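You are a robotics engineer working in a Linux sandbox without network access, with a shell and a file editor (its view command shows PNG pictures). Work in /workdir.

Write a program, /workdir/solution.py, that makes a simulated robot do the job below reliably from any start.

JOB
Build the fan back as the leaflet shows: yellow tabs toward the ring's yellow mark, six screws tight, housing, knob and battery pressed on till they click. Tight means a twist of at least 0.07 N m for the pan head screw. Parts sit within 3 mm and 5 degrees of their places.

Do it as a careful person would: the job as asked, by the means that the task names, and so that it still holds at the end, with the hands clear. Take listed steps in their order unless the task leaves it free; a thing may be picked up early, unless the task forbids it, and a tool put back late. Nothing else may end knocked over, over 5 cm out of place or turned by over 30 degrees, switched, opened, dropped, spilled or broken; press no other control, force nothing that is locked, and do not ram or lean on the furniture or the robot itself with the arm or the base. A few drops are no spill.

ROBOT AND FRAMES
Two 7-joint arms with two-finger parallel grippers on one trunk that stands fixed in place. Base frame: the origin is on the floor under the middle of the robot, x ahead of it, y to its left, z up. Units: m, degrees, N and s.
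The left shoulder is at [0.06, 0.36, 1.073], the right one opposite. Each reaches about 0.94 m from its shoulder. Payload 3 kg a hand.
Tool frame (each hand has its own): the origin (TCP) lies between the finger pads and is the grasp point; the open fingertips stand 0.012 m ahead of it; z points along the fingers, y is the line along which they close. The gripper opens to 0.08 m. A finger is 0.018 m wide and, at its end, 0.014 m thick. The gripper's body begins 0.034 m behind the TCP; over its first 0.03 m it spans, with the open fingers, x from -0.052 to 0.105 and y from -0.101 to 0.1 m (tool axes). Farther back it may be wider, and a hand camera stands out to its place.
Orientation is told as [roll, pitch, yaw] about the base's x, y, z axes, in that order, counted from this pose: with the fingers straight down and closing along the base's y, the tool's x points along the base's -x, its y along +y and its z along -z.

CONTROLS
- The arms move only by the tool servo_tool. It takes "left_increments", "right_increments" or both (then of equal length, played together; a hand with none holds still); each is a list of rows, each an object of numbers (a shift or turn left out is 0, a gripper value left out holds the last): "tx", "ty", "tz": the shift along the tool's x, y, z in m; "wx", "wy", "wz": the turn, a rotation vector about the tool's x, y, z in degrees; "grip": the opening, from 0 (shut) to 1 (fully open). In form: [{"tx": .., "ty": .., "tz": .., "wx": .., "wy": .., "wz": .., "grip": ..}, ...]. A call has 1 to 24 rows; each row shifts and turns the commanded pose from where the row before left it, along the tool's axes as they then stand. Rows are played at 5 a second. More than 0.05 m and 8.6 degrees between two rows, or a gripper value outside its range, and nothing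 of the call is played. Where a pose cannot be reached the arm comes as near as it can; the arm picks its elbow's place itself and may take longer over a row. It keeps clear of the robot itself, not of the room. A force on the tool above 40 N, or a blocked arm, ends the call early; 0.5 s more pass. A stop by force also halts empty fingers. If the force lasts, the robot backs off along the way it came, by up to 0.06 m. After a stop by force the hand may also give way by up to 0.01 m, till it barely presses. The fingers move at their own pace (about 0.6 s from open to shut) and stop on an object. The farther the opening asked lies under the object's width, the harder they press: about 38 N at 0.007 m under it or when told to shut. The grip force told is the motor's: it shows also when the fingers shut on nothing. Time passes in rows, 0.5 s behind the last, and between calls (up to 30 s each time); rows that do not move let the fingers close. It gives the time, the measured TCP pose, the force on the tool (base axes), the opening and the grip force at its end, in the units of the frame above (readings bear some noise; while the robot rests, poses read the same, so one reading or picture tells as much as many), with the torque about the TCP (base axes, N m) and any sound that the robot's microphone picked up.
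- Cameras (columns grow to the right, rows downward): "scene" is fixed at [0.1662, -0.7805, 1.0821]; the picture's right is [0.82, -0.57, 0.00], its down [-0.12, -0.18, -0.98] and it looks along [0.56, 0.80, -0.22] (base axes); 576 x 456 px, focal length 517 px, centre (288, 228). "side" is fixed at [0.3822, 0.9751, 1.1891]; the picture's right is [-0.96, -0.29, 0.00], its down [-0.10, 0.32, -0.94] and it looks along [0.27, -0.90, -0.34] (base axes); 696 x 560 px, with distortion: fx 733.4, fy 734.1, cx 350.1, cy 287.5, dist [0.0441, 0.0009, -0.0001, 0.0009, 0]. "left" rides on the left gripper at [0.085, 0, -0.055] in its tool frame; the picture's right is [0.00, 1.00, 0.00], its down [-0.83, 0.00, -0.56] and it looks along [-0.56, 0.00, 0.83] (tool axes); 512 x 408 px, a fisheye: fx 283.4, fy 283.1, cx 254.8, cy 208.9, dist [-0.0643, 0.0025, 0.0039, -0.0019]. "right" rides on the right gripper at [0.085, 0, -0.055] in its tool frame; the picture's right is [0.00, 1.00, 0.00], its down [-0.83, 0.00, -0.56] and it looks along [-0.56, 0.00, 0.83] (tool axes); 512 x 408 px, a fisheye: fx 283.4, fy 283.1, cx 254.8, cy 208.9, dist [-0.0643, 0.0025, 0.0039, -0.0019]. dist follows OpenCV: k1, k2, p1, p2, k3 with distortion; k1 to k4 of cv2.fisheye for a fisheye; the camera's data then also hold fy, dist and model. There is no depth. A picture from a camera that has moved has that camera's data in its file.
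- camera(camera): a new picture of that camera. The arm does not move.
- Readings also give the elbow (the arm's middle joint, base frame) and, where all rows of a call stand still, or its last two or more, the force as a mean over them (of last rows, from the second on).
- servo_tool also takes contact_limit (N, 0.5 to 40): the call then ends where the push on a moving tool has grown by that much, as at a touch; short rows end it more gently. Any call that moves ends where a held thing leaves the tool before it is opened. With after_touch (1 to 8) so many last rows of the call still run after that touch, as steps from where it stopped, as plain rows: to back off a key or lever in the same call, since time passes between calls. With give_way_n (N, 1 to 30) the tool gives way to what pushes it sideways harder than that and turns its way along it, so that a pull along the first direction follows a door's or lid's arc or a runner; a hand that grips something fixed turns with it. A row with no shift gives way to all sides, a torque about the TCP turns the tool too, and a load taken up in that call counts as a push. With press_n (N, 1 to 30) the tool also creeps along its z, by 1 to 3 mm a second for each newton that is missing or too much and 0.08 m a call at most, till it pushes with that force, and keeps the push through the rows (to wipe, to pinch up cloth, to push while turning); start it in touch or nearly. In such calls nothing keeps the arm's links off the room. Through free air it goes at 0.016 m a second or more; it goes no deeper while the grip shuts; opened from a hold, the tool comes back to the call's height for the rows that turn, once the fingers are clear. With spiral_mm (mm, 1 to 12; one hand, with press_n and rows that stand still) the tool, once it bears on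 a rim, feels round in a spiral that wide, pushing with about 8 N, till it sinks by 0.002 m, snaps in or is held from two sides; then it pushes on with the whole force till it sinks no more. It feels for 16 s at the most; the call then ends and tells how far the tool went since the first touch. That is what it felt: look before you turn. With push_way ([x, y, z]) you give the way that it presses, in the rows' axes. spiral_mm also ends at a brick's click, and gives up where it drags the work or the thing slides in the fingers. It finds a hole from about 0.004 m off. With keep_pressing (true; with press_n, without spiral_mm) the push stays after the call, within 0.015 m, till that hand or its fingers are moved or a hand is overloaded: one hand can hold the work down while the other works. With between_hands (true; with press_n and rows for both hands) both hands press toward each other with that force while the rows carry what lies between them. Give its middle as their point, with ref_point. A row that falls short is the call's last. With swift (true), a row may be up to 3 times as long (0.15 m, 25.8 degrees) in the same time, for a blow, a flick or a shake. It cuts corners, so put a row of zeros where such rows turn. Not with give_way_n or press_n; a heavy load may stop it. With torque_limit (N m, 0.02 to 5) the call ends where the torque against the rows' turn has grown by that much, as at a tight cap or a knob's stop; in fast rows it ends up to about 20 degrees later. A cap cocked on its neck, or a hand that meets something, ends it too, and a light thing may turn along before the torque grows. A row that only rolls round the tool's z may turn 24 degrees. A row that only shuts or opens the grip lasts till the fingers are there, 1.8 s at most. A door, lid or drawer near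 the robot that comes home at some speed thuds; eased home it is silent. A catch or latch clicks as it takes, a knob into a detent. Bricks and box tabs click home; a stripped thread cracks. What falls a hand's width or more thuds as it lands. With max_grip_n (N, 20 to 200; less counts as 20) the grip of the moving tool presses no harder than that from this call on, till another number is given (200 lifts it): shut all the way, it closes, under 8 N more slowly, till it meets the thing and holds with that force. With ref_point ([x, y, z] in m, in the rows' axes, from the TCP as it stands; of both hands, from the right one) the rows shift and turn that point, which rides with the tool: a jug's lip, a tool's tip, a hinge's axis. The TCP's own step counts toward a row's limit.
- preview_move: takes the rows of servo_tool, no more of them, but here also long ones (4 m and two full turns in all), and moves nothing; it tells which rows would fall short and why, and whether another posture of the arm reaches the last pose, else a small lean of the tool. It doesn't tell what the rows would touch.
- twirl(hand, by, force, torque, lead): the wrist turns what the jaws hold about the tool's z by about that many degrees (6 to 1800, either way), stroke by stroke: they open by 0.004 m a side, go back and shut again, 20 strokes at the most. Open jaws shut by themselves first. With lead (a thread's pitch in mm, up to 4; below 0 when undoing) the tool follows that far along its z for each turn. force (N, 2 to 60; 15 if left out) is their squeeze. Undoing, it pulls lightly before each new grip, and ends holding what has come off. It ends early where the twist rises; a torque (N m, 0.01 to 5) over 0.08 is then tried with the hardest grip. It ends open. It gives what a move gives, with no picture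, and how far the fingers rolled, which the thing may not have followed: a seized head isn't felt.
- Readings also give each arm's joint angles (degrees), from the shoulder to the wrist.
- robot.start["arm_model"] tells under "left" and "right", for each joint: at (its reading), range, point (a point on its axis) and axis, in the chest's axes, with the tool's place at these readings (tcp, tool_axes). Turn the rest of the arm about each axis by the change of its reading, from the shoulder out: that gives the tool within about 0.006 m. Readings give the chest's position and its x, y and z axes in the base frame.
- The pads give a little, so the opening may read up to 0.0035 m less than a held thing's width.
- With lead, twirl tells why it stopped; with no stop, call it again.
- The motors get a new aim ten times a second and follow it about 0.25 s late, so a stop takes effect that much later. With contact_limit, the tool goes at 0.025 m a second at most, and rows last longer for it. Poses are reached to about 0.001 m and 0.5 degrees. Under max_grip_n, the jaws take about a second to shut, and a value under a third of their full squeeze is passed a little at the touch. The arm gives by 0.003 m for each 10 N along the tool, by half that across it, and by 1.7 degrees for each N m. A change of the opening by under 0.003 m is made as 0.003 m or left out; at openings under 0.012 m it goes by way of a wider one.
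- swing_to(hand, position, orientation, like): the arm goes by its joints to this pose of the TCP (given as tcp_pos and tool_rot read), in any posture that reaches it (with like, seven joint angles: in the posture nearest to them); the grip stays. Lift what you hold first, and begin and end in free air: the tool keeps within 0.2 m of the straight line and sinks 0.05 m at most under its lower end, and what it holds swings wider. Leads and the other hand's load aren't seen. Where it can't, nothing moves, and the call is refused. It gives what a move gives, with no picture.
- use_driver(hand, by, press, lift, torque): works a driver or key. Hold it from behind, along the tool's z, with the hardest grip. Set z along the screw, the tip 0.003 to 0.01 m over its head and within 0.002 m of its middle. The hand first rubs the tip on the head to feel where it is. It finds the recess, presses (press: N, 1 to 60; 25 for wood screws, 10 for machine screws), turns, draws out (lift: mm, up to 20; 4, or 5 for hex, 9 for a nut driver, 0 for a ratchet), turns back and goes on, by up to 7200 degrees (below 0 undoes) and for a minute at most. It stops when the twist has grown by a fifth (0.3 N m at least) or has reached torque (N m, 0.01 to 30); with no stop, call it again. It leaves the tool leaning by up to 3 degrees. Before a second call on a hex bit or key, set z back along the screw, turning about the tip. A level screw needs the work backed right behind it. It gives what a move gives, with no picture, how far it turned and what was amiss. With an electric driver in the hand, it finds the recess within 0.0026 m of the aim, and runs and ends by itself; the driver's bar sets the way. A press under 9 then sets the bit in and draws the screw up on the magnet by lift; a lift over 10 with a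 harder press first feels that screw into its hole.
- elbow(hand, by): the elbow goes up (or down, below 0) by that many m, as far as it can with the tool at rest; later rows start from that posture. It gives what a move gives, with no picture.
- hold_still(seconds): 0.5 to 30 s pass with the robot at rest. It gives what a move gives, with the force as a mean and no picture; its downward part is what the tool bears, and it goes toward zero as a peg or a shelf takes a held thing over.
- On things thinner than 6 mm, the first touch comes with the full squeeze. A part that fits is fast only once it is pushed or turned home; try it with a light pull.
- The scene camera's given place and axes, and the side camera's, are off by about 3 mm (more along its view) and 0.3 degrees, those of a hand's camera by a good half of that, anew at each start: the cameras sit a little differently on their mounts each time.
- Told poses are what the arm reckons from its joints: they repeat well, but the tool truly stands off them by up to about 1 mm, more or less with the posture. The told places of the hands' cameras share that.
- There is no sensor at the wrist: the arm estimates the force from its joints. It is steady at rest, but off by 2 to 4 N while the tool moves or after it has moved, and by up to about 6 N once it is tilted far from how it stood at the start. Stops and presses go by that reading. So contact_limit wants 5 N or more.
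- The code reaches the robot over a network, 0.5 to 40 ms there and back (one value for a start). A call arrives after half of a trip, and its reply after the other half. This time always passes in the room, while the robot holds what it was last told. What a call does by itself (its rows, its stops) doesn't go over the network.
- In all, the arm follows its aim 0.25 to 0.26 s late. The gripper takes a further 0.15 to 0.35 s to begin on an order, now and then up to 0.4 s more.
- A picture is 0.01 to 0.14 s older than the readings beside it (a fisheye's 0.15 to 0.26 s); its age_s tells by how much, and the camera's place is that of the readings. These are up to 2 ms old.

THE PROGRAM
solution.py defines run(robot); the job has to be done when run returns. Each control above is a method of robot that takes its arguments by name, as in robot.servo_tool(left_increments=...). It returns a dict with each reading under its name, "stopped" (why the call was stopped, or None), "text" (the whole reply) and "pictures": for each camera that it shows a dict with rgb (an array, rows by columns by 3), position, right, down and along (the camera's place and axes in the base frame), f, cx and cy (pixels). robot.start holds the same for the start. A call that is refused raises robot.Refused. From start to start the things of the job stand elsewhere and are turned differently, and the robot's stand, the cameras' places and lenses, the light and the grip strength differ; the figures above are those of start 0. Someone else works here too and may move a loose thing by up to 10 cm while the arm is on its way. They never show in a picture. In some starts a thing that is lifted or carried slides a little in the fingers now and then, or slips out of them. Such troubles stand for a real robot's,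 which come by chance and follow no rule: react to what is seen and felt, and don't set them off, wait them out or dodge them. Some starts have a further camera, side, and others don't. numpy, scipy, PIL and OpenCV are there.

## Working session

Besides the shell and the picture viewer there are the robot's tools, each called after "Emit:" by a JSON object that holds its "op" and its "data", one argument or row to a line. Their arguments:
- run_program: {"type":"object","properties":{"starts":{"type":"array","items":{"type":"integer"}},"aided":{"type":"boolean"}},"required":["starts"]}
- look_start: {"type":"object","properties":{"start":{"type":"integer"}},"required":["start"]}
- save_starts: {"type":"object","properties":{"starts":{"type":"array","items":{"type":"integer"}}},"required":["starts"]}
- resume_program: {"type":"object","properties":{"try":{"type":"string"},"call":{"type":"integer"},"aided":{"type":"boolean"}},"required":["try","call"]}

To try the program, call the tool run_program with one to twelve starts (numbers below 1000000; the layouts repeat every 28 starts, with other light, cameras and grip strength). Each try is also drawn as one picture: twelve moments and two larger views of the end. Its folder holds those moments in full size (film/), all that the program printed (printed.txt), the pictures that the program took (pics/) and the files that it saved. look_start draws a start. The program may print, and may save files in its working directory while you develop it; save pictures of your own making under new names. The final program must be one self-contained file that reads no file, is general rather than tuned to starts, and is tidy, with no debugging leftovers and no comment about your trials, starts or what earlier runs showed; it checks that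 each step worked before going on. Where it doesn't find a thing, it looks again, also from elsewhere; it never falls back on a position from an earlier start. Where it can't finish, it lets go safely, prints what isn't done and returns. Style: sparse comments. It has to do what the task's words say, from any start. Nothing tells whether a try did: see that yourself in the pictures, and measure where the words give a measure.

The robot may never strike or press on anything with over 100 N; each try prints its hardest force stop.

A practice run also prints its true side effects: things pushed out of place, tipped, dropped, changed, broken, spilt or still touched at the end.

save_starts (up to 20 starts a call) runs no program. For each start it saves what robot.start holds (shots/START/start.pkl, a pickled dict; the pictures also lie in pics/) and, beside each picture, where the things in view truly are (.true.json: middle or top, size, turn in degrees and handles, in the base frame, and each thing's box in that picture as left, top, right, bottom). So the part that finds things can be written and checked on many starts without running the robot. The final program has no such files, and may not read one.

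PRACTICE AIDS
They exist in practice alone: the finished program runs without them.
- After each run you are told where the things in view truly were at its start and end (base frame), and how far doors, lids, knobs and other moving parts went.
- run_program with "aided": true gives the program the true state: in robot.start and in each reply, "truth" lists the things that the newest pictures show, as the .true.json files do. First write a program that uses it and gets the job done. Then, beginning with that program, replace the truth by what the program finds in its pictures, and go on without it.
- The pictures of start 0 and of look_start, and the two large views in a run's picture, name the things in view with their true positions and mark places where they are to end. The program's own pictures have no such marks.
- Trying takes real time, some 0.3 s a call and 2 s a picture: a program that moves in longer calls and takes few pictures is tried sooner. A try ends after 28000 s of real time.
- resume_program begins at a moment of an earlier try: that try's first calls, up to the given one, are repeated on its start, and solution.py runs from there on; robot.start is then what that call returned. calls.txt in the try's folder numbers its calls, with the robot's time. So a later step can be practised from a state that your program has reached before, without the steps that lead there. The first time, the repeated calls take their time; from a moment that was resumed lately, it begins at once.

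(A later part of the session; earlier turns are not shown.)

Emit:
{"op": "run_program", "data": {
  "starts": [280,281,288,289,294,295,298,300,304,305,306,307],
  "aided": true
}}

```text
start 280: the program ran to its end; ended at 3054 s after 2151 calls; force stops 0; side effects: none; picture: runs/053_start280/film.png
truly, at the start (base frame, m): domed wire guard middle [0.808, 0.411, 0.787], turned -180.0 degrees; short carry handle middle [0.865, -0.112, 0.773], turned -21.0 degrees; pan head screw middle [0.567, 0.01, 0.754], turned 154.0 degrees; pan head screw middle [0.632, -0.154, 0.754], turned 29.0 degrees; pan head screw middle [0.638, -0.191, 0.754], turned 96.0 degrees; pan head screw middle [0.788, -0.244, 0.753], turned 118.0 degrees; pan head screw middle [0.737, -0.242, 0.754], turned -119.0 degrees; pan head screw middle [0.696, -0.225, 0.754], turned 43.0 degrees; control housing middle [0.779, -0.341, 0.766], turned -62.0 degrees; ribbed speed knob middle [0.639, -0.291, 0.758], turned 11.0 degrees; small battery middle [0.666, -0.363, 0.772], turned 30.0 degrees; electric cross screwdriver middle [0.879, -0.233, 0.909], turned -90.0 degrees; rim ring middle [0.755, 0.1, 0.778], turned -90.0 degrees; cross screwdriver middle [0.88, -0.316, 0.851], turned -90.0 degrees; way bar (green end pushed in: it drives in; red: o middle [0.874, -0.233, 0.858], slid to 0.005 (shut -0.005, open 0.005); electric cross screwdriver shaft middle [0.88, -0.233, 0.805], turned to -0.0 degrees (shut 0.0, open 360.0)
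truly, at the end (base frame, m): domed wire guard middle [0.755, 0.1, 0.822], turned -90.0 degrees; short carry handle middle [0.755, 0.181, 0.878], turned -90.0 degrees; pan head screw middle [0.847, 0.009, 0.788], turned 1.0 degrees; pan head screw middle [0.847, 0.192, 0.788], turned 164.0 degrees; pan head screw middle [0.663, 0.192, 0.788], turned 82.0 degrees; pan head screw middle [0.709, 0.17, 0.853], turned 6.0 degrees; pan head screw middle [0.663, 0.009, 0.788], turned 15.0 degrees; pan head screw middle [0.801, 0.17, 0.853], turned -45.0 degrees; control housing middle [0.755, 0.087, 0.86], turned -89.0 degrees; ribbed speed knob middle [0.754, 0.124, 0.876], turned 111.0 degrees; small battery middle [0.755, 0.066, 0.889], turned -88.0 degrees
truly, parts that move: way bar (green end pushed in: it drives in; red: o slides from -5 (shut) to 5 (open) mm: 5 at the start, 5 to 5 on the way, 5 at the end; electric cross screwdriver shaft turns from 0 (shut) to 360 (open) degrees: -0 at the start, -15150.9 to -0 on the way, -15150.9 at the end
stand_screw_ahead: stopped in row 5 (right hand): the held thing left the tool; the commanded pose is now the measured one
stand_screw_ahead: the grasp on the screw failed
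stand_screw_ahead: stopped (right hand): the held thing left the tool; the commanded pose is now the measured one
stand_screw_ahead: stopped (right hand): the held thing left the tool; the commanded pose is now the measured one
seat_screw: the screw went down beside its hole
mount: stopped in row 4 (right hand): the held thing left the tool; the commanded pose is now the measured one
mount: the handle is not where it was laid
seat_screw: stopped in row 2 (right hand): the held thing left the tool; the commanded pose is now the measured one
mount: stopped in row 5 (right hand): the held thing left the tool; the commanded pose is now the measured one
mount: stopped (right hand): the held thing left the tool; the commanded pose is now the measured one

start 281: the program ran to its end; ended at 1792 s after 1321 calls; force stops 2, the hardest at 40 N; side effects: none; picture: runs/053_start281/film.png
truly, at the start (base frame, m): domed wire guard middle [0.782, 0.404, 0.787], turned 130.0 degrees; short carry handle middle [0.896, -0.17, 0.773], turned -131.0 degrees; pan head screw middle [0.559, 0.002, 0.754], turned 110.0 degrees; pan head screw middle [0.638, -0.126, 0.753], turned 176.0 degrees; pan head screw middle [0.578, -0.135, 0.754], turned -165.0 degrees; pan head screw middle [0.621, -0.404, 0.754], turned 77.0 degrees; pan head screw middle [0.788, -0.18, 0.754], turned -41.0 degrees; pan head screw middle [0.584, -0.227, 0.753], turned 1.0 degrees; control housing middle [0.788, -0.344, 0.766], turned 57.0 degrees; ribbed speed knob middle [0.797, -0.216, 0.758], turned 2.0 degrees; small battery middle [0.619, -0.311, 0.772], turned 118.0 degrees; rim ring middle [0.755, 0.05, 0.778], turned -90.0 degrees; electric cross screwdriver middle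 [0.879, -0.283, 0.909], turned -90.0 degrees; cross screwdriver middle [0.88, -0.366, 0.851], turned -90.0 degrees; way bar (green end pushed in: it drives in; red: o middle [0.874, -0.283, 0.858], slid to 0.005 (shut -0.005, open 0.005); electric cross screwdriver shaft middle [0.88, -0.283, 0.805], turned to -0.0 degrees (shut 0.0, open 360.0)
truly, at the end (base frame, m): domed wire guard middle [0.757, 0.049, 0.822], turned -90.0 degrees; short carry handle middle [0.757, 0.13, 0.878], turned -90.0 degrees; pan head screw middle [0.711, 0.119, 0.853], turned -43.0 degrees; pan head screw middle [0.665, 0.141, 0.788], turned 51.0 degrees; pan head screw middle [0.665, -0.042, 0.788], turned -119.0 degrees; pan head screw middle [0.803, 0.119, 0.853], turned 145.0 degrees; pan head screw middle [0.849, -0.043, 0.788], turned 76.0 degrees; control housing middle [0.757, 0.036, 0.86], turned -89.0 degrees; ribbed speed knob middle [0.757, 0.073, 0.876], turned 135.0 degrees; small battery middle [0.757, 0.015, 0.889], turned -90.0 degrees
truly, parts that move: way bar (green end pushed in: it drives in; red: o slides from -5 (shut) to 5 (open) mm: 5 at the start, 5 to 5 on the way, 5 at the end; electric cross screwdriver shaft turns from 0 (shut) to 360 (open) degrees: -0 at the start, -15185.2 to -0 on the way, -15185.2 at the end
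stand_screw_ahead: the hand met something on its way down
stand_screw_ahead: stopped in row 1 (right hand): the force on the tool passed its limit at 40 N (the readings are from after the stop); the commanded pose is now the measured one
stand_screw_ahead: stopped in row 3 (right hand): the held thing left the tool; the commanded pose is now the measured one
stand_screw_ahead: stopped (right hand): the held thing left the tool; the commanded pose is now the measured one

start 288: the program ran to its end; ended at 1979 s after 1410 calls; force stops 0; side effects: none; picture: runs/053_start288/film.png
truly, at the start (base frame, m): domed wire guard middle [0.468, 0.426, 0.787], turned 30.0 degrees; short carry handle middle [0.537, -0.15, 0.773], turned -95.0 degrees; pan head screw middle [0.335, -0.185, 0.754], turned 144.0 degrees; pan head screw middle [0.33, -0.309, 0.754], turned 111.0 degrees; pan head screw middle [0.355, -0.242, 0.754], turned -63.0 degrees; pan head screw middle [0.305, -0.347, 0.754], turned -70.0 degrees; pan head screw middle [0.639, -0.206, 0.754], turned -153.0 degrees; pan head screw middle [0.305, -0.418, 0.754], turned 75.0 degrees; control housing middle [0.474, -0.326, 0.766], turned -83.0 degrees; ribbed speed knob middle [0.273, -0.146, 0.758], turned 27.0 degrees; small battery middle [0.389, -0.326, 0.772], turned -90.0 degrees; electric cross screwdriver middle [0.579, -0.283, 0.909], turned -90.0 degrees; way bar (green end pushed in: it drives in; red: o middle [0.574, -0.283, 0.858], slid to 0.005 (shut -0.005, open 0.005); cross screwdriver middle [0.58, -0.366, 0.851], turned -90.0 degrees; electric cross screwdriver shaft middle [0.58, -0.283, 0.805], turned to -0.0 degrees (shut 0.0, open 360.0); rim ring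 middle [0.455, 0.05, 0.778], turned -90.0 degrees
truly, at the end (base frame, m): domed wire guard middle [0.455, 0.049, 0.822], turned -90.0 degrees; short carry handle middle [0.456, 0.13, 0.878], turned -90.0 degrees; pan head screw middle [0.409, 0.119, 0.853], turned -61.0 degrees; pan head screw middle [0.362, -0.042, 0.788], turned 148.0 degrees; pan head screw middle [0.501, 0.119, 0.853], turned 149.0 degrees; pan head screw middle [0.546, -0.043, 0.788], turned -140.0 degrees; pan head screw middle [0.547, 0.141, 0.788], turned 100.0 degrees; pan head screw middle [0.363, 0.142, 0.788], turned -161.0 degrees; control housing middle [0.455, 0.036, 0.86], turned -90.0 degrees; ribbed speed knob middle [0.455, 0.073, 0.876], turned -61.0 degrees; small battery middle [0.455, 0.015, 0.889], turned -91.0 degrees; cross screwdriver middle [0.58, -0.366, 0.851], turned -90.0 degrees
truly, parts that move: way bar (green end pushed in: it drives in; red: o slides from -5 (shut) to 5 (open) mm: 5 at the start, 5 to 5 on the way, 5 at the end; electric cross screwdriver shaft turns from 0 (shut) to 360 (open) degrees: -0 at the start, -15111.4 to -0 on the way, -15111.4 at the end
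stand_screw_ahead: there is no way for the right arm
seat_screw: stopped (right hand): the held thing left the tool; the commanded pose is now the measured one
seat_screw: the screw is not where it should be
mount: stopped in row 6 (right hand): the held thing left the tool; the commanded pose is now the measured one

start 289: the program ran to its end; ended at 3221 s after 2150 calls; force stops 0; side effects: fb drivers power is still touched; picture: runs/053_start289/film.png
truly, at the start (base frame, m): domed wire guard middle [0.701, 0.322, 0.787], turned -114.0 degrees; short carry handle middle [0.901, -0.204, 0.773], turned -93.0 degrees; pan head screw middle [0.804, -0.231, 0.754], turned 95.0 degrees; pan head screw middle [0.598, -0.163, 0.753], turned -111.0 degrees; pan head screw middle [0.565, -0.201, 0.754], turned 66.0 degrees; control housing middle [0.693, -0.424, 0.766], turned 99.0 degrees; ribbed speed knob middle [0.549, -0.274, 0.758], turned 90.0 degrees; small battery middle [0.583, -0.434, 0.772], turned -109.0 degrees; electric cross screwdriver middle [0.829, -0.333, 0.909], turned -90.0 degrees; way bar (green end pushed in: it drives in; red: o middle [0.824, -0.333, 0.858], slid to 0.005 (shut -0.005, open 0.005); cross screwdriver middle [0.83, -0.416, 0.851], turned -90.0 degrees; rim ring middle [0.705, 0.0, 0.778], turned -90.0 degrees; electric cross screwdriver shaft middle [0.83, -0.333, 0.805], turned to -0.0 degrees (shut 0.0, open 360.0)
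truly, at the end (base frame, m): domed wire guard middle [0.704, 0.0, 0.822], turned 45.0 degrees; short carry handle middle [0.646, -0.056, 0.878], turned 45.0 degrees; pan head screw middle [0.834, 0.0, 0.788], turned -180.0 degrees; pan head screw middle [0.704, 0.13, 0.788], turned 41.0 degrees; pan head screw middle [0.883, -0.123, 0.753], turned 48.0 degrees; pan head screw middle [0.687, -0.082, 0.857], turned -90.0 degrees; control housing middle [0.693, -0.424, 0.766], turned 99.0 degrees; ribbed speed knob middle [0.549, -0.274, 0.758], turned 90.0 degrees; small battery middle [0.583, -0.434, 0.772], turned -109.0 degrees; electric cross screwdriver middle [0.833, -0.332, 0.909], turned -83.0 degrees; way bar (green end pushed in: it drives in; red: o middle [0.827, -0.333, 0.859], slid to 0.005 (shut -0.005, open 0.005); cross screwdriver middle [0.83, -0.416, 0.851], turned -90.0 degrees; electric cross screwdriver shaft middle [0.83, -0.332, 0.805], turned to -10245.5 degrees (shut 0.0, open 360.0); rim ring middle [0.704, 0.0, 0.778], turned 45.0 degrees; leaflet middle [1.018, 0.06, 0.883], turned -88.0 degrees
truly, parts that move: way bar (green end pushed in: it drives in; red: o slides from -5 (shut) to 5 (open) mm: 5 at the start, 5 to 5 on the way, 5 at the end; electric cross screwdriver shaft turns from 0 (shut) to 360 (open) degrees: -0 at the start, -10245.5 to -0 on the way, -10245.5 at the end
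stand_screw_ahead: stopped (right hand): the held thing left the tool; the commanded pose is now the measured one
stand_screw_ahead: stopped (right hand): the held thing left the tool; the commanded pose is now the measured one
stand_screw_ahead: stopped (left hand): the held thing left the tool; the commanded pose is now the measured one
stand_screw_ahead: stopped (right hand): the held thing left the tool; the commanded pose is now the measured one
stand_screw_ahead: stopped (right hand): the held thing left the tool; the commanded pose is now the measured one
stand_screw_ahead: stopped in row 2 (right hand): the held thing left the tool; the commanded pose is now the measured one
seat_screw: the screw does not go into its place
seat_screw: the screw does not go into its place
seat_screw: no grasp suits the screw
seat_screw: the grasp on the driver failed
seat_screw: the grasp on the driver failed
seat_screw: the grasp on the driver failed

start 294: the program ran to its end; ended at 1393 s after 1035 calls; force stops 0; side effects: none; picture: runs/053_start294/film.png
truly, at the start (base frame, m): domed wire guard middle [0.577, 0.42, 0.787], turned -63.0 degrees; short carry handle middle [0.661, -0.182, 0.773], turned -90.0 degrees; pan head screw middle [0.587, -0.124, 0.753], turned -90.0 degrees; pan head screw middle [0.478, -0.25, 0.754], turned -74.0 degrees; pan head screw middle [0.49, -0.334, 0.754], turned 119.0 degrees; pan head screw middle [0.681, -0.131, 0.754], turned -102.0 degrees; pan head screw middle [0.383, -0.126, 0.754], turned 175.0 degrees; pan head screw middle [0.398, -0.174, 0.754], turned -139.0 degrees; control housing middle [0.576, -0.352, 0.766], turned 93.0 degrees; ribbed speed knob middle [0.596, -0.236, 0.758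], turned -60.0 degrees; small battery middle [0.408, -0.265, 0.772], turned -163.0 degrees; electric cross screwdriver middle [0.679, -0.283, 0.909], turned -90.0 degrees; rim ring middle [0.555, 0.05, 0.778], turned -90.0 degrees; way bar (green end pushed in: it drives in; red: o middle [0.674, -0.283, 0.858], slid to 0.005 (shut -0.005, open 0.005); cross screwdriver middle [0.68, -0.366, 0.851], turned -90.0 degrees; electric cross screwdriver shaft middle [0.68, -0.283, 0.805], turned to -0.0 degrees (shut 0.0, open 360.0)
truly, at the end (base frame, m): domed wire guard middle [0.554, 0.049, 0.822], turned -90.0 degrees; short carry handle middle [0.555, 0.13, 0.878], turned -90.0 degrees; pan head screw middle [0.462, 0.141, 0.788], turned 121.0 degrees; pan head screw middle [0.646, -0.043, 0.788], turned -161.0 degrees; pan head screw middle [0.462, -0.043, 0.788], turned -30.0 degrees; pan head screw middle [0.646, 0.141, 0.788], turned 149.0 degrees; pan head screw middle [0.6, 0.119, 0.853], turned -63.0 degrees; pan head screw middle [0.508, 0.119, 0.853], turned -9.0 degrees; control housing middle [0.554, 0.036, 0.86], turned -90.0 degrees; ribbed speed knob middle [0.554, 0.073, 0.876], turned -163.0 degrees; small battery middle [0.554, 0.015, 0.889], turned -90.0 degrees
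truly, parts that move: way bar (green end pushed in: it drives in; red: o slides from -5 (shut) to 5 (open) mm: 5 at the start, 5 to 5 on the way, 5 at the end; electric cross screwdriver shaft turns from 0 (shut) to 360 (open) degrees: -0 at the start, -15151.1 to -0 on the way, -15151.1 at the end

start 295: the program ran to its end; ended at 1441 s after 1051 calls; force stops 0; side effects: none; picture: runs/053_start295/film.png
truly, at the start (base frame, m): domed wire guard middle [0.602, 0.585, 0.787], turned 15.0 degrees; short carry handle middle [0.654, -0.015, 0.773], turned 163.0 degrees; pan head screw middle [0.613, -0.306, 0.754], turned -154.0 degrees; pan head screw middle [0.794, 0.032, 0.754], turned 163.0 degrees; pan head screw middle [0.439, -0.228, 0.754], turned -53.0 degrees; pan head screw middle [0.518, -0.207, 0.754], turned -20.0 degrees; pan head screw middle [0.594, -0.275, 0.754], turned 33.0 degrees; control housing middle [0.608, -0.179, 0.766], turned -89.0 degrees; ribbed speed knob middle [0.505, 0.01, 0.758], turned 78.0 degrees; small battery middle [0.483, -0.09, 0.772], turned -46.0 degrees; electric cross screwdriver middle [0.729, -0.133, 0.909], turned -90.0 degrees; cross screwdriver middle [0.73, -0.216, 0.851], turned -90.0 degrees; way bar (green end pushed in: it drives in; red: o middle [0.724, -0.133, 0.858], slid to 0.005 (shut -0.005, open 0.005); rim ring middle [0.605, 0.2, 0.778], turned -90.0 degrees; electric cross screwdriver shaft middle [0.73, -0.133, 0.805], turned to -0.0 degrees (shut 0.0, open 360.0)
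truly, at the end (base frame, m): domed wire guard middle [0.604, 0.199, 0.822], turned -90.0 degrees; short carry handle middle [0.604, 0.279, 0.878], turned -90.0 degrees; pan head screw middle [0.65, 0.269, 0.853], turned 119.0 degrees; pan head screw middle [0.558, 0.269, 0.853], turned 29.0 degrees; pan head screw middle [0.512, 0.291, 0.788], turned 107.0 degrees; pan head screw middle [0.696, 0.291, 0.788], turned 14.0 degrees; control housing middle [0.604, 0.186, 0.86], turned -90.0 degrees; ribbed speed knob middle [0.604, 0.223, 0.876], turned 123.0 degrees; small battery middle [0.603, 0.165, 0.889], turned -91.0 degrees
truly, parts that move: way bar (green end pushed in: it drives in; red: o slides from -5 (shut) to 5 (open) mm: 5 at the start, 5 to 5 on the way, 5 at the end; electric cross screwdriver shaft turns from 0 (shut) to 360 (open) degrees: -0 at the start, -15156 to -0 on the way, -15156 at the end

start 298: the program ran to its end; ended at 1492 s after 1082 calls; force stops 0; side effects: none; picture: runs/053_start298/film.png
truly, at the start (base frame, m): domed wire guard middle [0.702, 0.404, 0.787], turned 163.0 degrees; short carry handle middle [0.736, -0.223, 0.773], turned -86.0 degrees; pan head screw middle [0.504, -0.199, 0.754], turned -70.0 degrees; pan head screw middle [0.481, -0.333, 0.754], turned 48.0 degrees; pan head screw middle [0.464, -0.19, 0.754], turned -79.0 degrees; pan head screw middle [0.846, -0.166, 0.754], turned -165.0 degrees; pan head screw middle [0.508, -0.294, 0.753], turned -160.0 degrees; pan head screw middle [0.471, -0.295, 0.754], turned -125.0 degrees; control housing middle [0.66, -0.402, 0.766], turned -85.0 degrees; ribbed speed knob middle [0.856, -0.058, 0.758], turned -166.0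 degrees; small battery middle [0.57, -0.388, 0.772], turned 151.0 degrees; electric cross screwdriver middle [0.779, -0.333, 0.909], turned -90.0 degrees; cross screwdriver middle [0.78, -0.416, 0.851], turned -90.0 degrees; way bar (green end pushed in: it drives in; red: o middle [0.774, -0.333, 0.858], slid to 0.005 (shut -0.005, open 0.005); rim ring middle [0.655, 0.0, 0.778], turned -90.0 degrees; electric cross screwdriver shaft middle [0.78, -0.333, 0.805], turned to -0.0 degrees (shut 0.0, open 360.0)
truly, at the end (base frame, m): domed wire guard middle [0.654, 0.0, 0.822], turned -90.0 degrees; short carry handle middle [0.655, 0.081, 0.878], turned -90.0 degrees; pan head screw middle [0.562, 0.092, 0.788], turned 123.0 degrees; pan head screw middle [0.7, 0.07, 0.853], turned -45.0 degrees; pan head screw middle [0.608, 0.07, 0.853], turned -36.0 degrees; pan head screw middle [0.745, 0.092, 0.788], turned -180.0 degrees; pan head screw middle [0.745, -0.092, 0.788], turned -97.0 degrees; pan head screw middle [0.562, -0.092, 0.788], turned -123.0 degrees; control housing middle [0.654, -0.013, 0.86], turned -90.0 degrees; ribbed speed knob middle [0.654, 0.024, 0.876], turned -18.0 degrees; small battery middle [0.654, -0.034, 0.889], turned -90.0 degrees
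truly, parts that move: way bar (green end pushed in: it drives in; red: o slides from -5 (shut) to 5 (open) mm: 5 at the start, 5 to 5 on the way, 5 at the end; electric cross screwdriver shaft turns from 0 (shut) to 360 (open) degrees: -0 at the start, -15236.5 to -0 on the way, -15236.5 at the end
mount: stopped in row 5 (left hand): the held thing left the tool; the commanded pose is now the measured one

start 300: the program ran to its end; ended at 1969 s after 1334 calls; force stops 0; side effects: none; picture: runs/053_start300/film.png
truly, at the start (base frame, m): domed wire guard middle [0.656, 0.285, 0.787], turned -129.0 degrees; short carry handle middle [0.737, -0.293, 0.773], turned -86.0 degrees; pan head screw middle [0.472, -0.428, 0.754], turned 122.0 degrees; pan head screw middle [0.804, -0.244, 0.754], turned 179.0 degrees; pan head screw middle [0.481, -0.254, 0.753], turned -63.0 degrees; pan head screw middle [0.498, -0.289, 0.754], turned 61.0 degrees; pan head screw middle [0.46, -0.197, 0.753], turned 123.0 degrees; pan head screw middle [0.829, -0.298, 0.754], turned 168.0 degrees; control housing middle [0.646, -0.512, 0.766], turned 63.0 degrees; ribbed speed knob middle [0.554, -0.271, 0.758], turned 95.0 degrees; small battery middle [0.541, -0.403, 0.772], turned 131.0 degrees; rim ring middle [0.655, -0.05, 0.778], turned -90.0 degrees; electric cross screwdriver middle [0.779, -0.383, 0.909], turned -90.0 degrees; cross screwdriver middle [0.78, -0.466, 0.851], turned -90.0 degrees; way bar (green end pushed in: it drives in; red: o middle [0.774, -0.383, 0.858], slid to 0.005 (shut -0.005, open 0.005); electric cross screwdriver shaft middle [0.78, -0.383, 0.805], turned to -0.0 degrees (shut 0.0, open 360.0)
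truly, at the end (base frame, m): domed wire guard middle [0.654, -0.05, 0.822], turned -90.0 degrees; short carry handle middle [0.655, 0.031, 0.878], turned -90.0 degrees; pan head screw middle [0.746, -0.142, 0.788], turned 70.0 degrees; pan head screw middle [0.746, 0.041, 0.788], turned 143.0 degrees; pan head screw middle [0.562, -0.142, 0.788], turned -22.0 degrees; pan head screw middle [0.608, 0.02, 0.853], turned -76.0 degrees; pan head screw middle [0.7, 0.02, 0.853], turned -40.0 degrees; control housing middle [0.654, -0.063, 0.86], turned -90.0 degrees; ribbed speed knob middle [0.654, -0.026, 0.876], turned 156.0 degrees; small battery middle [0.655, -0.084, 0.889], turned -90.0 degrees
truly, parts that move: way bar (green end pushed in: it drives in; red: o slides from -5 (shut) to 5 (open) mm: 5 at the start, 5 to 5 on the way, 5 at the end; electric cross screwdriver shaft turns from 0 (shut) to 360 (open) degrees: -0 at the start, -15324.5 to -0 on the way, -15324.5 at the end
stand_screw_ahead: the screw is not where it should be
seat_screw: the grasp on the screw failed

start 304: the program ran to its end; ended at 1899 s after 1389 calls; force stops 1, the hardest at 40 N; side effects: none; picture: runs/053_start304/film.png
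truly, at the start (base frame, m): domed wire guard middle [0.699, 0.237, 0.787], turned -5.0 degrees; short carry handle middle [0.806, -0.28, 0.773], turned 52.0 degrees; pan head screw middle [0.526, -0.349, 0.754], turned 108.0 degrees; pan head screw middle [0.468, -0.186, 0.754], turned -79.0 degrees; pan head screw middle [0.561, -0.269, 0.754], turned -141.0 degrees; pan head screw middle [0.605, -0.214, 0.754], turned 32.0 degrees; pan head screw middle [0.628, -0.375, 0.754], turned 11.0 degrees; pan head screw middle [0.713, -0.367, 0.754], turned -158.0 degrees; control housing middle [0.689, -0.512, 0.766], turned 128.0 degrees; ribbed speed knob middle [0.46, -0.343, 0.758], turned 128.0 degrees; small battery middle [0.57, -0.489, 0.772], turned -100.0 degrees; electric cross screwdriver middle [0.779, -0.383, 0.909], turned -90.0 degrees; cross screwdriver middle [0.78, -0.466, 0.851], turned -90.0 degrees; rim ring middle [0.655, -0.05, 0.778], turned -90.0 degrees; way bar (green end pushed in: it drives in; red: o middle [0.774, -0.383, 0.858], slid to 0.005 (shut -0.005, open 0.005)
truly, at the end (base frame, m): domed wire guard middle [0.652, -0.051, 0.822], turned -90.0 degrees; short carry handle middle [0.653, 0.03, 0.878], turned -90.0 degrees; pan head screw middle [0.561, -0.143, 0.788], turned -133.0 degrees; pan head screw middle [0.745, -0.143, 0.788], turned -115.0 degrees; pan head screw middle [0.745, 0.041, 0.788], turned -43.0 degrees; pan head screw middle [0.699, 0.019, 0.853], turned -94.0 degrees; pan head screw middle [0.561, 0.041, 0.788], turned -145.0 degrees; control housing middle [0.653, -0.064, 0.86], turned -89.0 degrees; ribbed speed knob middle [0.652, -0.027, 0.876], turned 74.0 degrees; small battery middle [0.653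, -0.085, 0.889], turned -89.0 degrees
truly, parts that move: way bar (green end pushed in: it drives in; red: o slides from -5 (shut) to 5 (open) mm: 5 at the start, 5 to 5 on the way, 5 at the end; electric cross screwdriver shaft turns from 0 (shut) to 360 (open) degrees: -0 at the start, -15234.5 to -0 on the way, -15234.5 at the end
seat_screw: the screw does not go into its place
mount: the grasp on the knob failed

start 305: the program ran to its end; ended at 1445 s after 1098 calls; force stops 0; side effects: none; picture: runs/053_start305/film.png
truly, at the start (base frame, m): domed wire guard middle [0.754, 0.38, 0.787], turned -27.0 degrees; short carry handle middle [0.648, -0.366, 0.773], turned -125.0 degrees; pan head screw middle [0.642, -0.453, 0.754], turned -34.0 degrees; pan head screw middle [0.626, -0.24, 0.753], turned -161.0 degrees; pan head screw middle [0.758, -0.397, 0.754], turned 16.0 degrees; pan head screw middle [0.779, -0.432, 0.754], turned -37.0 degrees; pan head screw middle [0.739, -0.453, 0.753], turned -141.0 degrees; control housing middle [0.783, -0.326, 0.766], turned 170.0 degrees; ribbed speed knob middle [0.832, -0.201, 0.758], turned -102.0 degrees; small battery middle [0.9, -0.226, 0.772], turned 162.0 degrees; rim ring middle [0.755, 0.0, 0.778], turned -90.0 degrees
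truly, at the end (base frame, m): domed wire guard middle [0.757, -0.001, 0.822], turned -90.0 degrees; short carry handle middle [0.758, 0.08, 0.878], turned -90.0 degrees; pan head screw middle [0.711, 0.069, 0.853], turned 151.0 degrees; pan head screw middle [0.849, -0.093, 0.788], turned -16.0 degrees; pan head screw middle [0.803, 0.069, 0.853], turned -42.0 degrees; pan head screw middle [0.665, -0.093, 0.788], turned -141.0 degrees; pan head screw middle [0.849, 0.091, 0.788], turned -16.0 degrees; pan head screw middle [0.665, 0.091, 0.788], turned -59.0 degrees; control housing middle [0.757, -0.014, 0.86], turned -90.0 degrees; ribbed speed knob middle [0.757, 0.023, 0.876], turned 46.0 degrees; small battery middle [0.757, -0.035, 0.889], turned -90.0 degrees
truly, parts that move: way bar (green end pushed in: it drives in; red: o slides from -5 (shut) to 5 (open) mm: 5 at the start, 5 to 5 on the way, 5 at the end; electric cross screwdriver shaft turns from 0 (shut) to 360 (open) degrees: -0 at the start, -15191.6 to -0 on the way, -15191.6 at the end

start 306: the program ran to its end; ended at 1422 s after 1067 calls; force stops 0; side effects: none; picture: runs/053_start306/film.png
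truly, at the start (base frame, m): domed wire guard middle [0.642, 0.505, 0.787], turned -92.0 degrees; short carry handle middle [0.753, -0.121, 0.773], turned 103.0 degrees; pan head screw middle [0.59, -0.311, 0.754], turned -58.0 degrees; pan head screw middle [0.556, -0.126, 0.754], turned 97.0 degrees; pan head screw middle [0.522, -0.153, 0.754], turned 147.0 degrees; pan head screw middle [0.631, -0.334, 0.753], turned 114.0 degrees; pan head screw middle [0.457, -0.062, 0.754], turned -51.0 degrees; pan head screw middle [0.485, -0.113, 0.754], turned 7.0 degrees; control housing middle [0.694, -0.248, 0.766], turned -89.0 degrees; ribbed speed knob middle [0.599, -0.259, 0.758], turned 26.0 degrees; small battery middle [0.501, -0.25, 0.772], turned -88.0 degrees; cross screwdriver middle [0.78, -0.316, 0.851], turned -90.0 degrees; electric cross screwdriver middle [0.779, -0.233, 0.909], turned -90.0 degrees; way bar (green end pushed in: it drives in; red: o middle [0.774, -0.233, 0.858], slid to 0.005 (shut -0.005, open 0.005); rim ring middle [0.655, 0.1, 0.778], turned -90.0 degrees; electric cross screwdriver shaft middle [0.78, -0.233, 0.805], turned to -0.0 degrees (shut 0.0, open 360.0)
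truly, at the end (base frame, m): domed wire guard middle [0.657, 0.099, 0.822], turned -90.0 degrees; short carry handle middle [0.658, 0.181, 0.878], turned -90.0 degrees; pan head screw middle [0.749, 0.192, 0.788], turned 132.0 degrees; pan head screw middle [0.565, 0.008, 0.788], turned 54.0 degrees; pan head screw middle [0.611, 0.169, 0.853], turned -98.0 degrees; pan head screw middle [0.703, 0.169, 0.853], turned 78.0 degrees; pan head screw middle [0.565, 0.192, 0.788], turned -6.0 degrees; pan head screw middle [0.749, 0.008, 0.788], turned -49.0 degrees; control housing middle [0.657, 0.086, 0.86], turned -90.0 degrees; ribbed speed knob middle [0.657, 0.123, 0.876], turned 125.0 degrees; small battery middle [0.657, 0.065, 0.889], turned -90.0 degrees
truly, parts that move: way bar (green end pushed in: it drives in; red: o slides from -5 (shut) to 5 (open) mm: 5 at the start, 5 to 5 on the way, 5 at the end; electric cross screwdriver shaft turns from 0 (shut) to 360 (open) degrees: -0 at the start, -15116.5 to -0 on the way, -15116.5 at the end

start 307: the program ran to its end; ended at 2176 s after 1527 calls; force stops 0; side effects: none; picture: runs/053_start307/film.png
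truly, at the start (base frame, m): domed wire guard middle [0.846, 0.448, 0.787], turned -72.0 degrees; short carry handle middle [0.636, -0.197, 0.773], turned 0.0 degrees; pan head screw middle [0.78, -0.149, 0.754], turned -106.0 degrees; pan head screw middle [0.586, -0.143, 0.754], turned -101.0 degrees; pan head screw middle [0.565, -0.252, 0.753], turned -151.0 degrees; pan head screw middle [0.704, -0.268, 0.754], turned -26.0 degrees; pan head screw middle [0.846, -0.132, 0.754], turned 85.0 degrees; pan head screw middle [0.804, -0.342, 0.754], turned -125.0 degrees; control housing middle [0.742, -0.434, 0.766], turned 95.0 degrees; ribbed speed knob middle [0.887, -0.172, 0.758], turned 111.0 degrees; small battery middle [0.601, -0.335, 0.772], turned -79.0 degrees; rim ring middle [0.755, 0.05, 0.778], turned -90.0 degrees; electric cross screwdriver middle [0.879, -0.283, 0.909], turned -90.0 degrees; cross screwdriver middle [0.88, -0.366, 0.851], turned -90.0 degrees; way bar (green end pushed in: it drives in; red: o middle [0.874, -0.283, 0.858], slid to 0.005 (shut -0.005, open 0.005); electric cross screwdriver shaft middle [0.88, -0.283, 0.805], turned to -0.0 degrees (shut 0.0, open 360.0)
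truly, at the end (base frame, m): domed wire guard middle [0.757, 0.05, 0.822], turned -90.0 degrees; short carry handle middle [0.757, 0.131, 0.878], turned -90.0 degrees; pan head screw middle [0.665, -0.042, 0.788], turned -54.0 degrees; pan head screw middle [0.803, 0.12, 0.853], turned -37.0 degrees; pan head screw middle [0.849, 0.142, 0.788], turned 74.0 degrees; pan head screw middle [0.849, -0.042, 0.788], turned 68.0 degrees; pan head screw middle [0.711, 0.12, 0.853], turned -131.0 degrees; control housing middle [0.757, 0.037, 0.86], turned -89.0 degrees; ribbed speed knob middle [0.756, 0.074, 0.876], turned -103.0 degrees; small battery middle [0.757, 0.016, 0.889], turned -89.0 degrees
truly, parts that move: way bar (green end pushed in: it drives in; red: o slides from -5 (shut) to 5 (open) mm: 5 at the start, 5 to 5 on the way, 5 at the end; electric cross screwdriver shaft turns from 0 (shut) to 360 (open) degrees: -0 at the start, -15125.1 to -0 on the way, -15125.1 at the end
seat_screw: stopped in row 5 (right hand): the held thing left the tool; the commanded pose is now the measured one
seat_screw: the screw does not go into its place
```

```bash
cd /workdir; grep -n "PRINT\|STEP" runs/053_start289/log.txt | cut -c1-130
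```

```text
17:73 85 STEP stand_screw_ahead ()
23:97 135 PRINT stand_screw_ahead: stopped (right hand): the held thing left the tool; the commanded pose is now the measured one
35:147 205 STEP stand_screw_ahead ()
44:181 248 STEP stand_screw_ahead ()
61:239 350 PRINT stand_screw_ahead: stopped (right hand): the held thing left the tool; the commanded pose is now the measured one
70:282 402 STEP stand_screw_ahead ()
83:335 486 PRINT stand_screw_ahead: stopped (left hand): the held thing left the tool; the commanded pose is now the measured one
92:375 533 STEP stand_screw_ahead ()
97:392 568 PRINT stand_screw_ahead: stopped (right hand): the held thing left the tool; the commanded pose is now the measured one
105:434 617 STEP stand_screw_ahead ()
111:453 654 PRINT stand_screw_ahead: stopped (right hand): the held thing left the tool; the commanded pose is now the measured on
119:496 705 STEP stand_screw_ahead ()
134:564 810 STEP stand_screw_ahead ()
159:653 943 STEP stand_screw_ahead ()
165:672 972 PRINT stand_screw_ahead: stopped in row 2 (right hand): the held thing left the tool; the commanded pose is now the me
174:716 1027 STEP stand_screw_ahead ()
189:798 1177 STEP stand_screw_ahead ()
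206:864 1273 STEP stand_screw_ahead ()
207:864 1273 STEP clear_jig ()
209:864 1273 STEP mount ('guard',)
220:900 1356 STEP present ([(0.0919, 0.0919, 0.0065), (0.0919, -0.0919, 0.0065), (-0.0919, 0.0919, 0.0065), (-0.0919, -0.0919, 0.0
222:900 1356 STEP seat_screw ((0.0919, 0.0919, 0.0065), None)
233:926 1413 STEP seat_screw ((0.0919, -0.0919, 0.0065), None)
242:950 1463 STEP seat_screw ((-0.0919, -0.0919, 0.0065), None)
251:980 1519 STEP tighten ((0.0919, 0.0919, 0.0065),)
266:1024 1576 STEP tighten ((0.0919, -0.0919, 0.0065),)
280:1064 1620 STEP tighten ((-0.0919, -0.0919, 0.0065),)
292:1092 1654 STEP return_driver ()
295:1106 1673 STEP present ([(-0.0919, 0.0919, 0.0065)],)
310:1142 1727 STEP seat_screw ((-0.0919, 0.0919, 0.0065), None)
326:1178 1794 STEP tighten ((-0.0919, 0.0919, 0.0065),)
339:1223 1851 STEP return_driver ()
342:1236 1872 STEP present ([(-0.07, -0.045, 0.0723), (-0.07, 0.045, 0.0723)],)
344:1236 1872 STEP mount ('handle',)
359:1297 1950 STEP present ([(-0.07, -0.045, 0.0723), (-0.07, 0.045, 0.0723)],)
361:1297 1950 STEP seat_screw ((-0.07, -0.045, 0.0723), None)
414:1417 2122 PRINT seat_screw: the screw does not go into its place
421:1466 2185 STEP seat_screw ((-0.07, -0.045, 0.0723), None)
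487:1638 2416 PRINT seat_screw: the screw does not go into its place
493:1686 2476 STEP seat_screw ((-0.07, -0.045, 0.0723), None)
568:1893 2779 STEP seat_screw ((-0.07, 0.045, 0.0723), None)
586:1980 2913 PRINT seat_screw: no grasp suits the screw
593:2023 2989 STEP seat_screw ((-0.07, 0.045, 0.0723), None)
597:2035 3031 PRINT seat_screw: the grasp on the driver failed
603:2079 3082 STEP seat_screw ((-0.07, 0.045, 0.0723), None)
607:2094 3127 PRINT seat_screw: the grasp on the driver failed
613:2136 3176 STEP seat_screw ((-0.07, 0.045, 0.0723), None)
617:2150 3221 PRINT seat_screw: the grasp on the driver failed
```

```bash
cd /workdir && ./lg 053_start289 1236 1425 | head -90
```

```text
1236 STEP present ([(-.07 -.045 .0723) (-.07 .045 .0723)],)
1236 reach 44.7 [0 0] [.1 .1]
1236 STEP mount ('handle',)
1236 plan handle [900.4 -204.2 750] right 5 detour [1 19 154]
1245 see handle v121 .65 [.9 .2 0] .1 err [-.3 -.1 0] yaw -.5 
1251 gripped w 12.6 z -.1 err [3.3 -2 3.3] yaw -1.6 tilt 3
1254 held handle v122 .39 moved 0 [1.9 -3 1.5] 2.4 err [1.2 .2 1.9] yaw -1.6 tilt 3
1261 brought [-.1 -.1 7.9] F [-1 -1 2] w 12.4 err [2.6 -1.6 .1] tilt 2 [1 20 150]
1262 sunk [.7 1.1 -1] F [-1 0 7] w 12.4 err [2.9 -1.9 1] yaw -1 
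1264 plan handle [873.6 -216.3 750] right 2.6 direct [0 22 150]
1269 see handle v123 .65 [3.7 -.5 0] -1.3 err [-.3 -.2 0] yaw .3 
1274 gripped w 12.2 z -.3 err [0 .5 .3] yaw .3 tilt 1
1277 held handle v124 .53 moved 1000 [3.1 3.8 .4] 6.6 err [-2 -1.3 0] yaw .3 tilt 1
1286 see guard v125 .55 [-1.6 -.8 0] -.5 err [.5 .3 0] yaw -.3 
1289 brought [-.3 -.1 12] F [-1 -1 2] w 12.2 err [2.1 1.1 1] yaw -.1 tilt 8 [7 22 -43]
1290 sunk [0 .4 1.3] F [-2 1 1] w 12.2 err [1.8 .6 .7] yaw -.1 tilt 8 
1297 see handle v126 .60 [1.1 2.8 0] -.2 err [1.7 -.6 1] yaw -.1 tilt 5 
1297 STEP present ([(-.07 -.045 .0723) (-.07 .045 .0723)],)
1297 reach 44.3 [.7 .7] [.1 .1]
1297 STEP seat_screw ((-.07 -.045 .0723) None)
1297 plan standing screw [659.9 -204.7 762] right .7 direct [0 0 45]
1303 see block v127 .71 [.9 -.9 0] .2 
1303 see screw v127 .97 [0 0 0] .1 err [-.8 .7 0] [.8 .82 .78 .97]
1311 gripped w 8 z .7 err [-.9 .4 -.7] tilt 3
1321 see guard v128 .46 [-.4 -1.1 0] .2 err [.9 1.4 0] yaw -.4 
1321 see guard v128 .70 [0 -.3 0] 0 err [.9 1.6 0] yaw -.4 
1327 brought [.3 .1 10.4] F [-2 0 5] w 7.8 err [1.1 .7 -.7] tilt 3 [0 0 -150]
1328 sunk [.3 -.1 10.4] F [-2 -1 0] w 7.8 err [1.1 -.2 -.7] tilt 3 
1330 sunk [-1.2 .1 10.2] F [-2 0 0] w 7.8 err [.6 .6 -.5] tilt 3 
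1332 sunk [-.5 .7 10.4] F [-2 0 2] w 7.8 err [.9 0 -.7] tilt 3 
1334 sunk [-.1 -1.1 10.4] F [-1 0 1] w 7.8 err [.5 .8 -.7] tilt 3 
1336 sunk [.4 1.1 10.6] F [-1 0 0] w 7.8 err [1 -.4 -.9] tilt 4 
1338 sunk [1.4 -.8 10.4] F [-3 1 0] w 7.8 err [1 .5 -.7] tilt 4 
1340 sunk [1.2 .5 10.6] F [-1 0 0] w 7.8 err [.2 .2 -.9] tilt 4 
1342 sunk [-1.5 -1 10.2] F [-1 0 0] w 7.8 err [.9 .7 -.5] tilt 4 
1344 sunk [1 -1.6 10.4] F [-1 0 0] w 7.8 err [.4 .3 -.7] tilt 4 
1346 sunk [-.6 1.6 10.5] F [-1 0 0] w 7.8 err [1 .1 -.8] tilt 4 
1348 sunk [-.4 -.3 10.5] F [-1 0 -1] w 7.8 err [.8 0 -.8] tilt 4 
1350 sunk [-.5 -1.4 10.1] F [-1 1 0] w 7.8 err [.9 .1 -.4] tilt 4 
1352 sunk [-1.6 .2 10.3] F [-1 0 0] w 7.8 err [1 .5 -.6] tilt 4 
1354 sunk [1.1 2.3 10.4] F [-2 0 -1] w 7.8 err [1.3 .4 -.7] tilt 4 
1356 sunk [2.5 -.4 10.7] F [-2 1 0] w 7.8 err [.9 .1 -1] tilt 4 
1358 sunk [-2.1 1.5 10.2] F [-1 0 0] w 7.8 err [.5 .2 -.5] tilt 4 
1360 sunk [2.2 1.3 10.6] F [-2 0 -1] w 7.8 err [1.2 .4 -.9] tilt 4 
1362 sunk [-.4 -2.5 10.2] F [-2 1 -1] w 7.8 err [.8 .2 -.5] tilt 4 
1364 sunk [-2 -.2 10.3] F [-1 0 0] w 7.8 err [1.4 -.1 -.6] tilt 5 
1366 sunk [-.3 2.1 10.4] F [-2 1 0] w 7.8 err [.7 .6 -.7] tilt 5 
1368 sunk [-1.5 -2.1 10.1] F [-2 0 0] w 7.8 err [.9 -.2 -.4] tilt 5 
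1370 sunk [2.6 -1.7 10.2] F [-2 0 0] w 7.8 err [.8 .4 -.5] tilt 5 
1372 sunk [.5 -2.3 10.3] F [-2 0 1] w 7.8 err [.9 0 -.6] tilt 5 
1374 sunk [-2.9 -1.2 9.8] F [0 0 -1] w 7.8 err [1.3 -.1 -.1] tilt 5 
1376 sunk [-1.7 2 10] F [1 0 -1] w 7.8 err [1.1 -.3 -.3] tilt 5 
1378 sunk [-2 1 10.2] F [-1 0 -1] w 7.8 err [.4 -.3 -.5] tilt 5 
1380 sunk [.5 -1 10.2] F [0 -1 0] w 7.8 err [.9 -.3 -.5] tilt 6 
1382 sunk [1.8 .4 10.2] F [-2 0 1] w 7.8 err [.6 .3 -.5] tilt 6 
1384 sunk [1.9 -2.3 10.3] F [-1 0 0] w 7.8 err [.5 0 -.6] tilt 6 
1386 sunk [1.7 1.4 10.3] F [-2 1 0] w 7.8 err [.7 .3 -.6] tilt 6 
1388 sunk [-3.8 .3 9.9] F [-1 0 0] w 7.8 err [.2 -.6 -.2] tilt 6 
1390 sunk [3.1 .2 10.2] F [-2 -1 1] w 7.8 err [.3 -.5 -.5] tilt 6 
1392 sunk [.8 2.8 10.2] F [-1 -1 0] w 7.8 err [.6 -.1 -.5] tilt 7 
1394 sunk [-1.1 3.7 10.1] F [-2 0 -1] w 7.8 err [.5 0 -.4] tilt 7 
1396 sunk [-2.6 -.1 10] F [-1 0 -1] w 7.8 err [0 -.2 -.3] tilt 7 
1398 sunk [.8 -3.2 10.1] F [-2 0 1] w 7.8 err [.6 -.1 -.4] tilt 7 
1400 sunk [2.1 2.7 10.1] F [-3 0 2] w 7.8 err [.3 0 -.4] tilt 7 
1402 sunk [-1.2 -3.2 9.9] F [-2 0 -1] w 7.8 err [.6 -.1 -.2] tilt 7 
1404 sunk [-.4 3 10.2] F [-1 0 0] w 8 err [.8 -.3 -.5] tilt 7 
1406 sunk [-2.7 -2.5 9.7] F [-1 1 -1] w 8 err [1.1 -.8 0] tilt 7 
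1408 sunk [-3.4 1.6 9.9] F [-1 1 1] w 8 err [.8 .1 -.2] tilt 7 
1410 sunk [3.7 .9 9.8] F [-1 -1 0] w 8 err [.7 -.2 -.1] tilt 8 
1412 sunk [1.1 -.5 10] F [-1 0 0] w 8 err [.3 .2 -.3] tilt 8 
1414 sunk [3.5 -.5 10] F [-2 -1 1] w 8 err [-.1 -.8 -.3] tilt 8 
1416 sunk [.3 .4 9.9] F [-1 0 0] w 8 err [.1 -.7 -.2] tilt 8 
1417 PRINT seat_screw: the screw does not go into its place
```

```bash
cd /workdir && ./lg 053_start289 1686 2200 | grep -v " sunk" | head -90; ./lg 053_start289 1686 1900 | grep " sunk" | tail -12
```

```text
1686 STEP seat_screw ((-.07 -.045 .0723) None)
1686 plan inverted screw [788 -221 768] right 4.4 detour [0 19 142]
1691 see screw v151 .84 [-4 1.7 0] 0 err [1 -1.7 0] [.86 .76 .84]
1699 gripped w 8 z .2 err [-8 8 -2.3] tilt 7
1706 brought [-.2 -.1 8.2] F [-2 0 1] w 7.8 err [-7.6 5.9 6.2] tilt 43 [0 -24 150]
1709 plan lying screw [615.4 -256.3 751.8] right .1 direct [0 45 150]
1717 see screw v152 .93 [-15.6 15.8 0] -163.9 err [-1.4 -.4 -.5] tilt 80 [.93 .75 .77]
1717 plan lying screw [599.8 -240.5 751.8] right 2.4 detour [0 4 -165]
1730 gripped w 7.8 z .1 err [4.3 1.5 -.7] tilt 80
1741 brought [.1 .5 8.1] F [-2 0 1] w 7.8 err [-4.9 1.3 .3] tilt 79 [0 4 -30]
1744 plan lying screw [615.4 -256.3 751.8] right .1 direct [0 45 150]
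1753 see screw v153 .95 [-4.9 1.9 0] -3.4 err [-.1 -.5 -.5] tilt 80 [.95 .83 .7]
1760 gripped w 7.8 z -.1 err [-.2 -.8 .6] tilt 81
1768 see block v154 .73 [-.6 1 0] .5 
1771 brought [.1 .1 6.1] F [-1 -1 2] w 7.8 err [-.1 -.3 -.6] tilt 2 [0 -34 120]
1779 see block v155 .71 [.2 .4 0] -.2 
1779 see screw v155 .90 [0 0 0] 59.8 err [-.2 -.8 0] [.78 .81 .75 .9]
1779 plan standing screw [660.2 -204.2 762] right .7 direct [0 0 45]
1784 see block v156 .70 [.3 -1.3 0] -.3 
1784 see screw v156 .98 [0 0 0] .3 err [-.7 .4 0] [.82 .82 .79 .98]
1789 gripped w 8 z .3 err [-.7 .7 -.3] tilt 5
1799 see guard v157 .46 [-.2 .1 0] 0 err [.9 1.2 0] yaw -.4 
1799 see guard v157 .72 [-.4 -.1 0] 0 err [1.3 1.3 0] yaw -.4 
1802 brought [.3 .2 9.5] F [-1 1 2] w 8 err [.5 .2 .2] tilt 2 [0 0 -151]
1886 felt [-2.7 -2.4 5.7] F [-1 3 4] w 7.8 err [-1.4 -1.2 2] tilt 12 
1890 felt [3.4 1.6 -3.1] F [-2 -2 2] w 7.8 err [-.6 -.2 1.8] tilt 4 
1893 STEP seat_screw ((-.07 .045 .0723) None)
1893 plan driver [830.8 -332.8 756] right .2 direct [0 -30 0]
1903 see stand v158 .75 [.1 -.1 0] -.1 
1908 gripped w 42 z -.1 [-2.8 .5 .1] ax [.02 0 -10202.9]
1916 brought [.1 -.5 11.9] F [-3 0 -2] w 42 [-2.6 -.4 .1] ax [.02 .01 -10202.9] [0 -30 15]
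1924 see screw v159 .00 
1930 brought [-.3 -.1 67.5] F [-2 0 -2] w 42 [.3 0 .5] ax [.02 0 -10202.9] [0 -30 0]
1957 swung off [-9 0 9 0 -1 0 0] .3
1980 PRINT seat_screw: no grasp suits the screw
2001 swung off [-9 0 9 0 -1 0 1] .6
2023 STEP seat_screw ((-.07 .045 .0723) None)
2023 plan driver [831 -332.8 756] right .1 direct [0 -30 0]
2030 see stand v176 .75 [-.2 -.1 0] 0 [.65 .64 .21]
2035 gripped w 44.5 z 0 [-1.2 1.5 0] ax [.03 0 -10245.5]
2035 PRINT seat_screw: the grasp on the driver failed
2079 STEP seat_screw ((-.07 .045 .0723) None)
2079 plan driver [830.8 -332.9 756] right 2.1 direct [0 -30 0]
2087 see stand v185 .73 [-.4 .3 0] 0 [.62 .63 .24]
2094 gripped w 44.5 z .3 [-1.4 1.8 -.3] ax [.03 0 -10245.5]
2094 PRINT seat_screw: the grasp on the driver failed
2136 STEP seat_screw ((-.07 .045 .0723) None)
2136 plan driver [830.4 -332.7 756] right 4 direct [0 -30 0]
2144 see stand v194 .74 [.1 -.5 0] .1 [.89 .73 .62]
2150 gripped w 44.3 z 0 [-1.4 .9 0] ax [.03 0 -10245.5]
2150 PRINT seat_screw: the grasp on the driver failed
2150 END cpu 488
1869 sunk [.1 3.3 9.1] F [-2 0 0] w 7.8 err [-1.3 -.9 .6] tilt 9 
1871 sunk [-2.9 1.6 8.6] F [-2 1 -1] w 7.8 err [-1.3 -.2 1.1] tilt 9 
1873 sunk [-1.2 3.2 8.9] F [-3 0 1] w 7.8 err [-1 -.8 .8] tilt 10 
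1875 sunk [1.3 -.1 8.5] F [-2 0 -1] w 7.8 err [-1.5 -.5 1.2] tilt 12 
1877 sunk [2.6 -2.1 8.7] F [-2 -1 -1] w 7.8 err [-.8 -.5 1] tilt 12 
1879 sunk [3.2 .3 8.7] F [-1 -1 1] w 7.8 err [-1.4 -.9 1] tilt 12 
1881 sunk [-2 1.8 8.4] F [-2 1 1] w 7.8 err [-1.2 -.4 1.3] tilt 12 
1883 sunk [-3.3 -.1 8.2] F [-1 0 1] w 7.8 err [-.9 -.5 1.5] tilt 12 
1885 sunk [-2.6 -2 6.8] F [-1 1 1] w 7.8 err [-1.6 -.6 .9] tilt 14 
1887 sunk [-2.6 -2.7 5.7] F [-2 0 -1] w 7.8 err [-1.6 -.9 2] tilt 13 
1889 sunk [2.5 -1.1 5.5] F [-2 1 1] w 7.8 err [-.7 -.5 2.2] tilt 12 
1891 sunk [3.5 1.7 -3.1] F [-2 -1 3] w 7.8 err [-.7 -.3 1.8] tilt 4 
```

```bash
cd /workdir && cat pv.py ev.py | head -60; (ulimit -v 3500000; python3 pv.py 053_start289 124,125,126,128)
```

```text
# pv.py RUN view,view,... [cols] [scale]: whole pictures
from lib import *
V=load_views(sys.argv[1]); ims=[]
s=float(sys.argv[4]) if len(sys.argv)>4 else 1
for k in map(int,sys.argv[2].split(',')):
    v=view_of(V[k]); im=(255*(v.rgb[:,:,::-1]/255)**.75).astype(np.uint8).copy()
    im=cv2.resize(im,None,fx=s,fy=s,interpolation=cv2.INTER_AREA)
    cv2.putText(im,str(k),(3,14),0,.5,(255,0,255),1); ims.append(im)
tile(ims,int(sys.argv[3]) if len(sys.argv)>3 else 2)
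"""ev.py RUN view... : crops of update events with overlay"""
from lib import *
def crop(d,nums,size=320,pad=40):
    V=load_views(d); S=load_states(d); ims=[]
    for e in S['events']:
        if e['view'] in nums and e['what']=='update':
            J=job_of(e); t=J.all_but()[e['index']]; v=view_of(V[e['view']]); f=e['frame'] if e['frame'] is not None else t.pose
            p=visible_outline(v,t.solids,f,[])[0]
            if not len(p): p=apply(f,t.solids[0].points)
            ims.append(overlay(v,v.pixel(p[::2]),size,'v%d %s %.2f'%(e['view'],v.side,e['score']),pad))
    return ims
if __name__=='__main__':
    ims=[]
    for a in sys.argv[1:]:
        d,n=a.split(':'); ims+=crop(d,[int(x) for x in n.split(',')])
    tile(ims,min(4,len(ims)))
```

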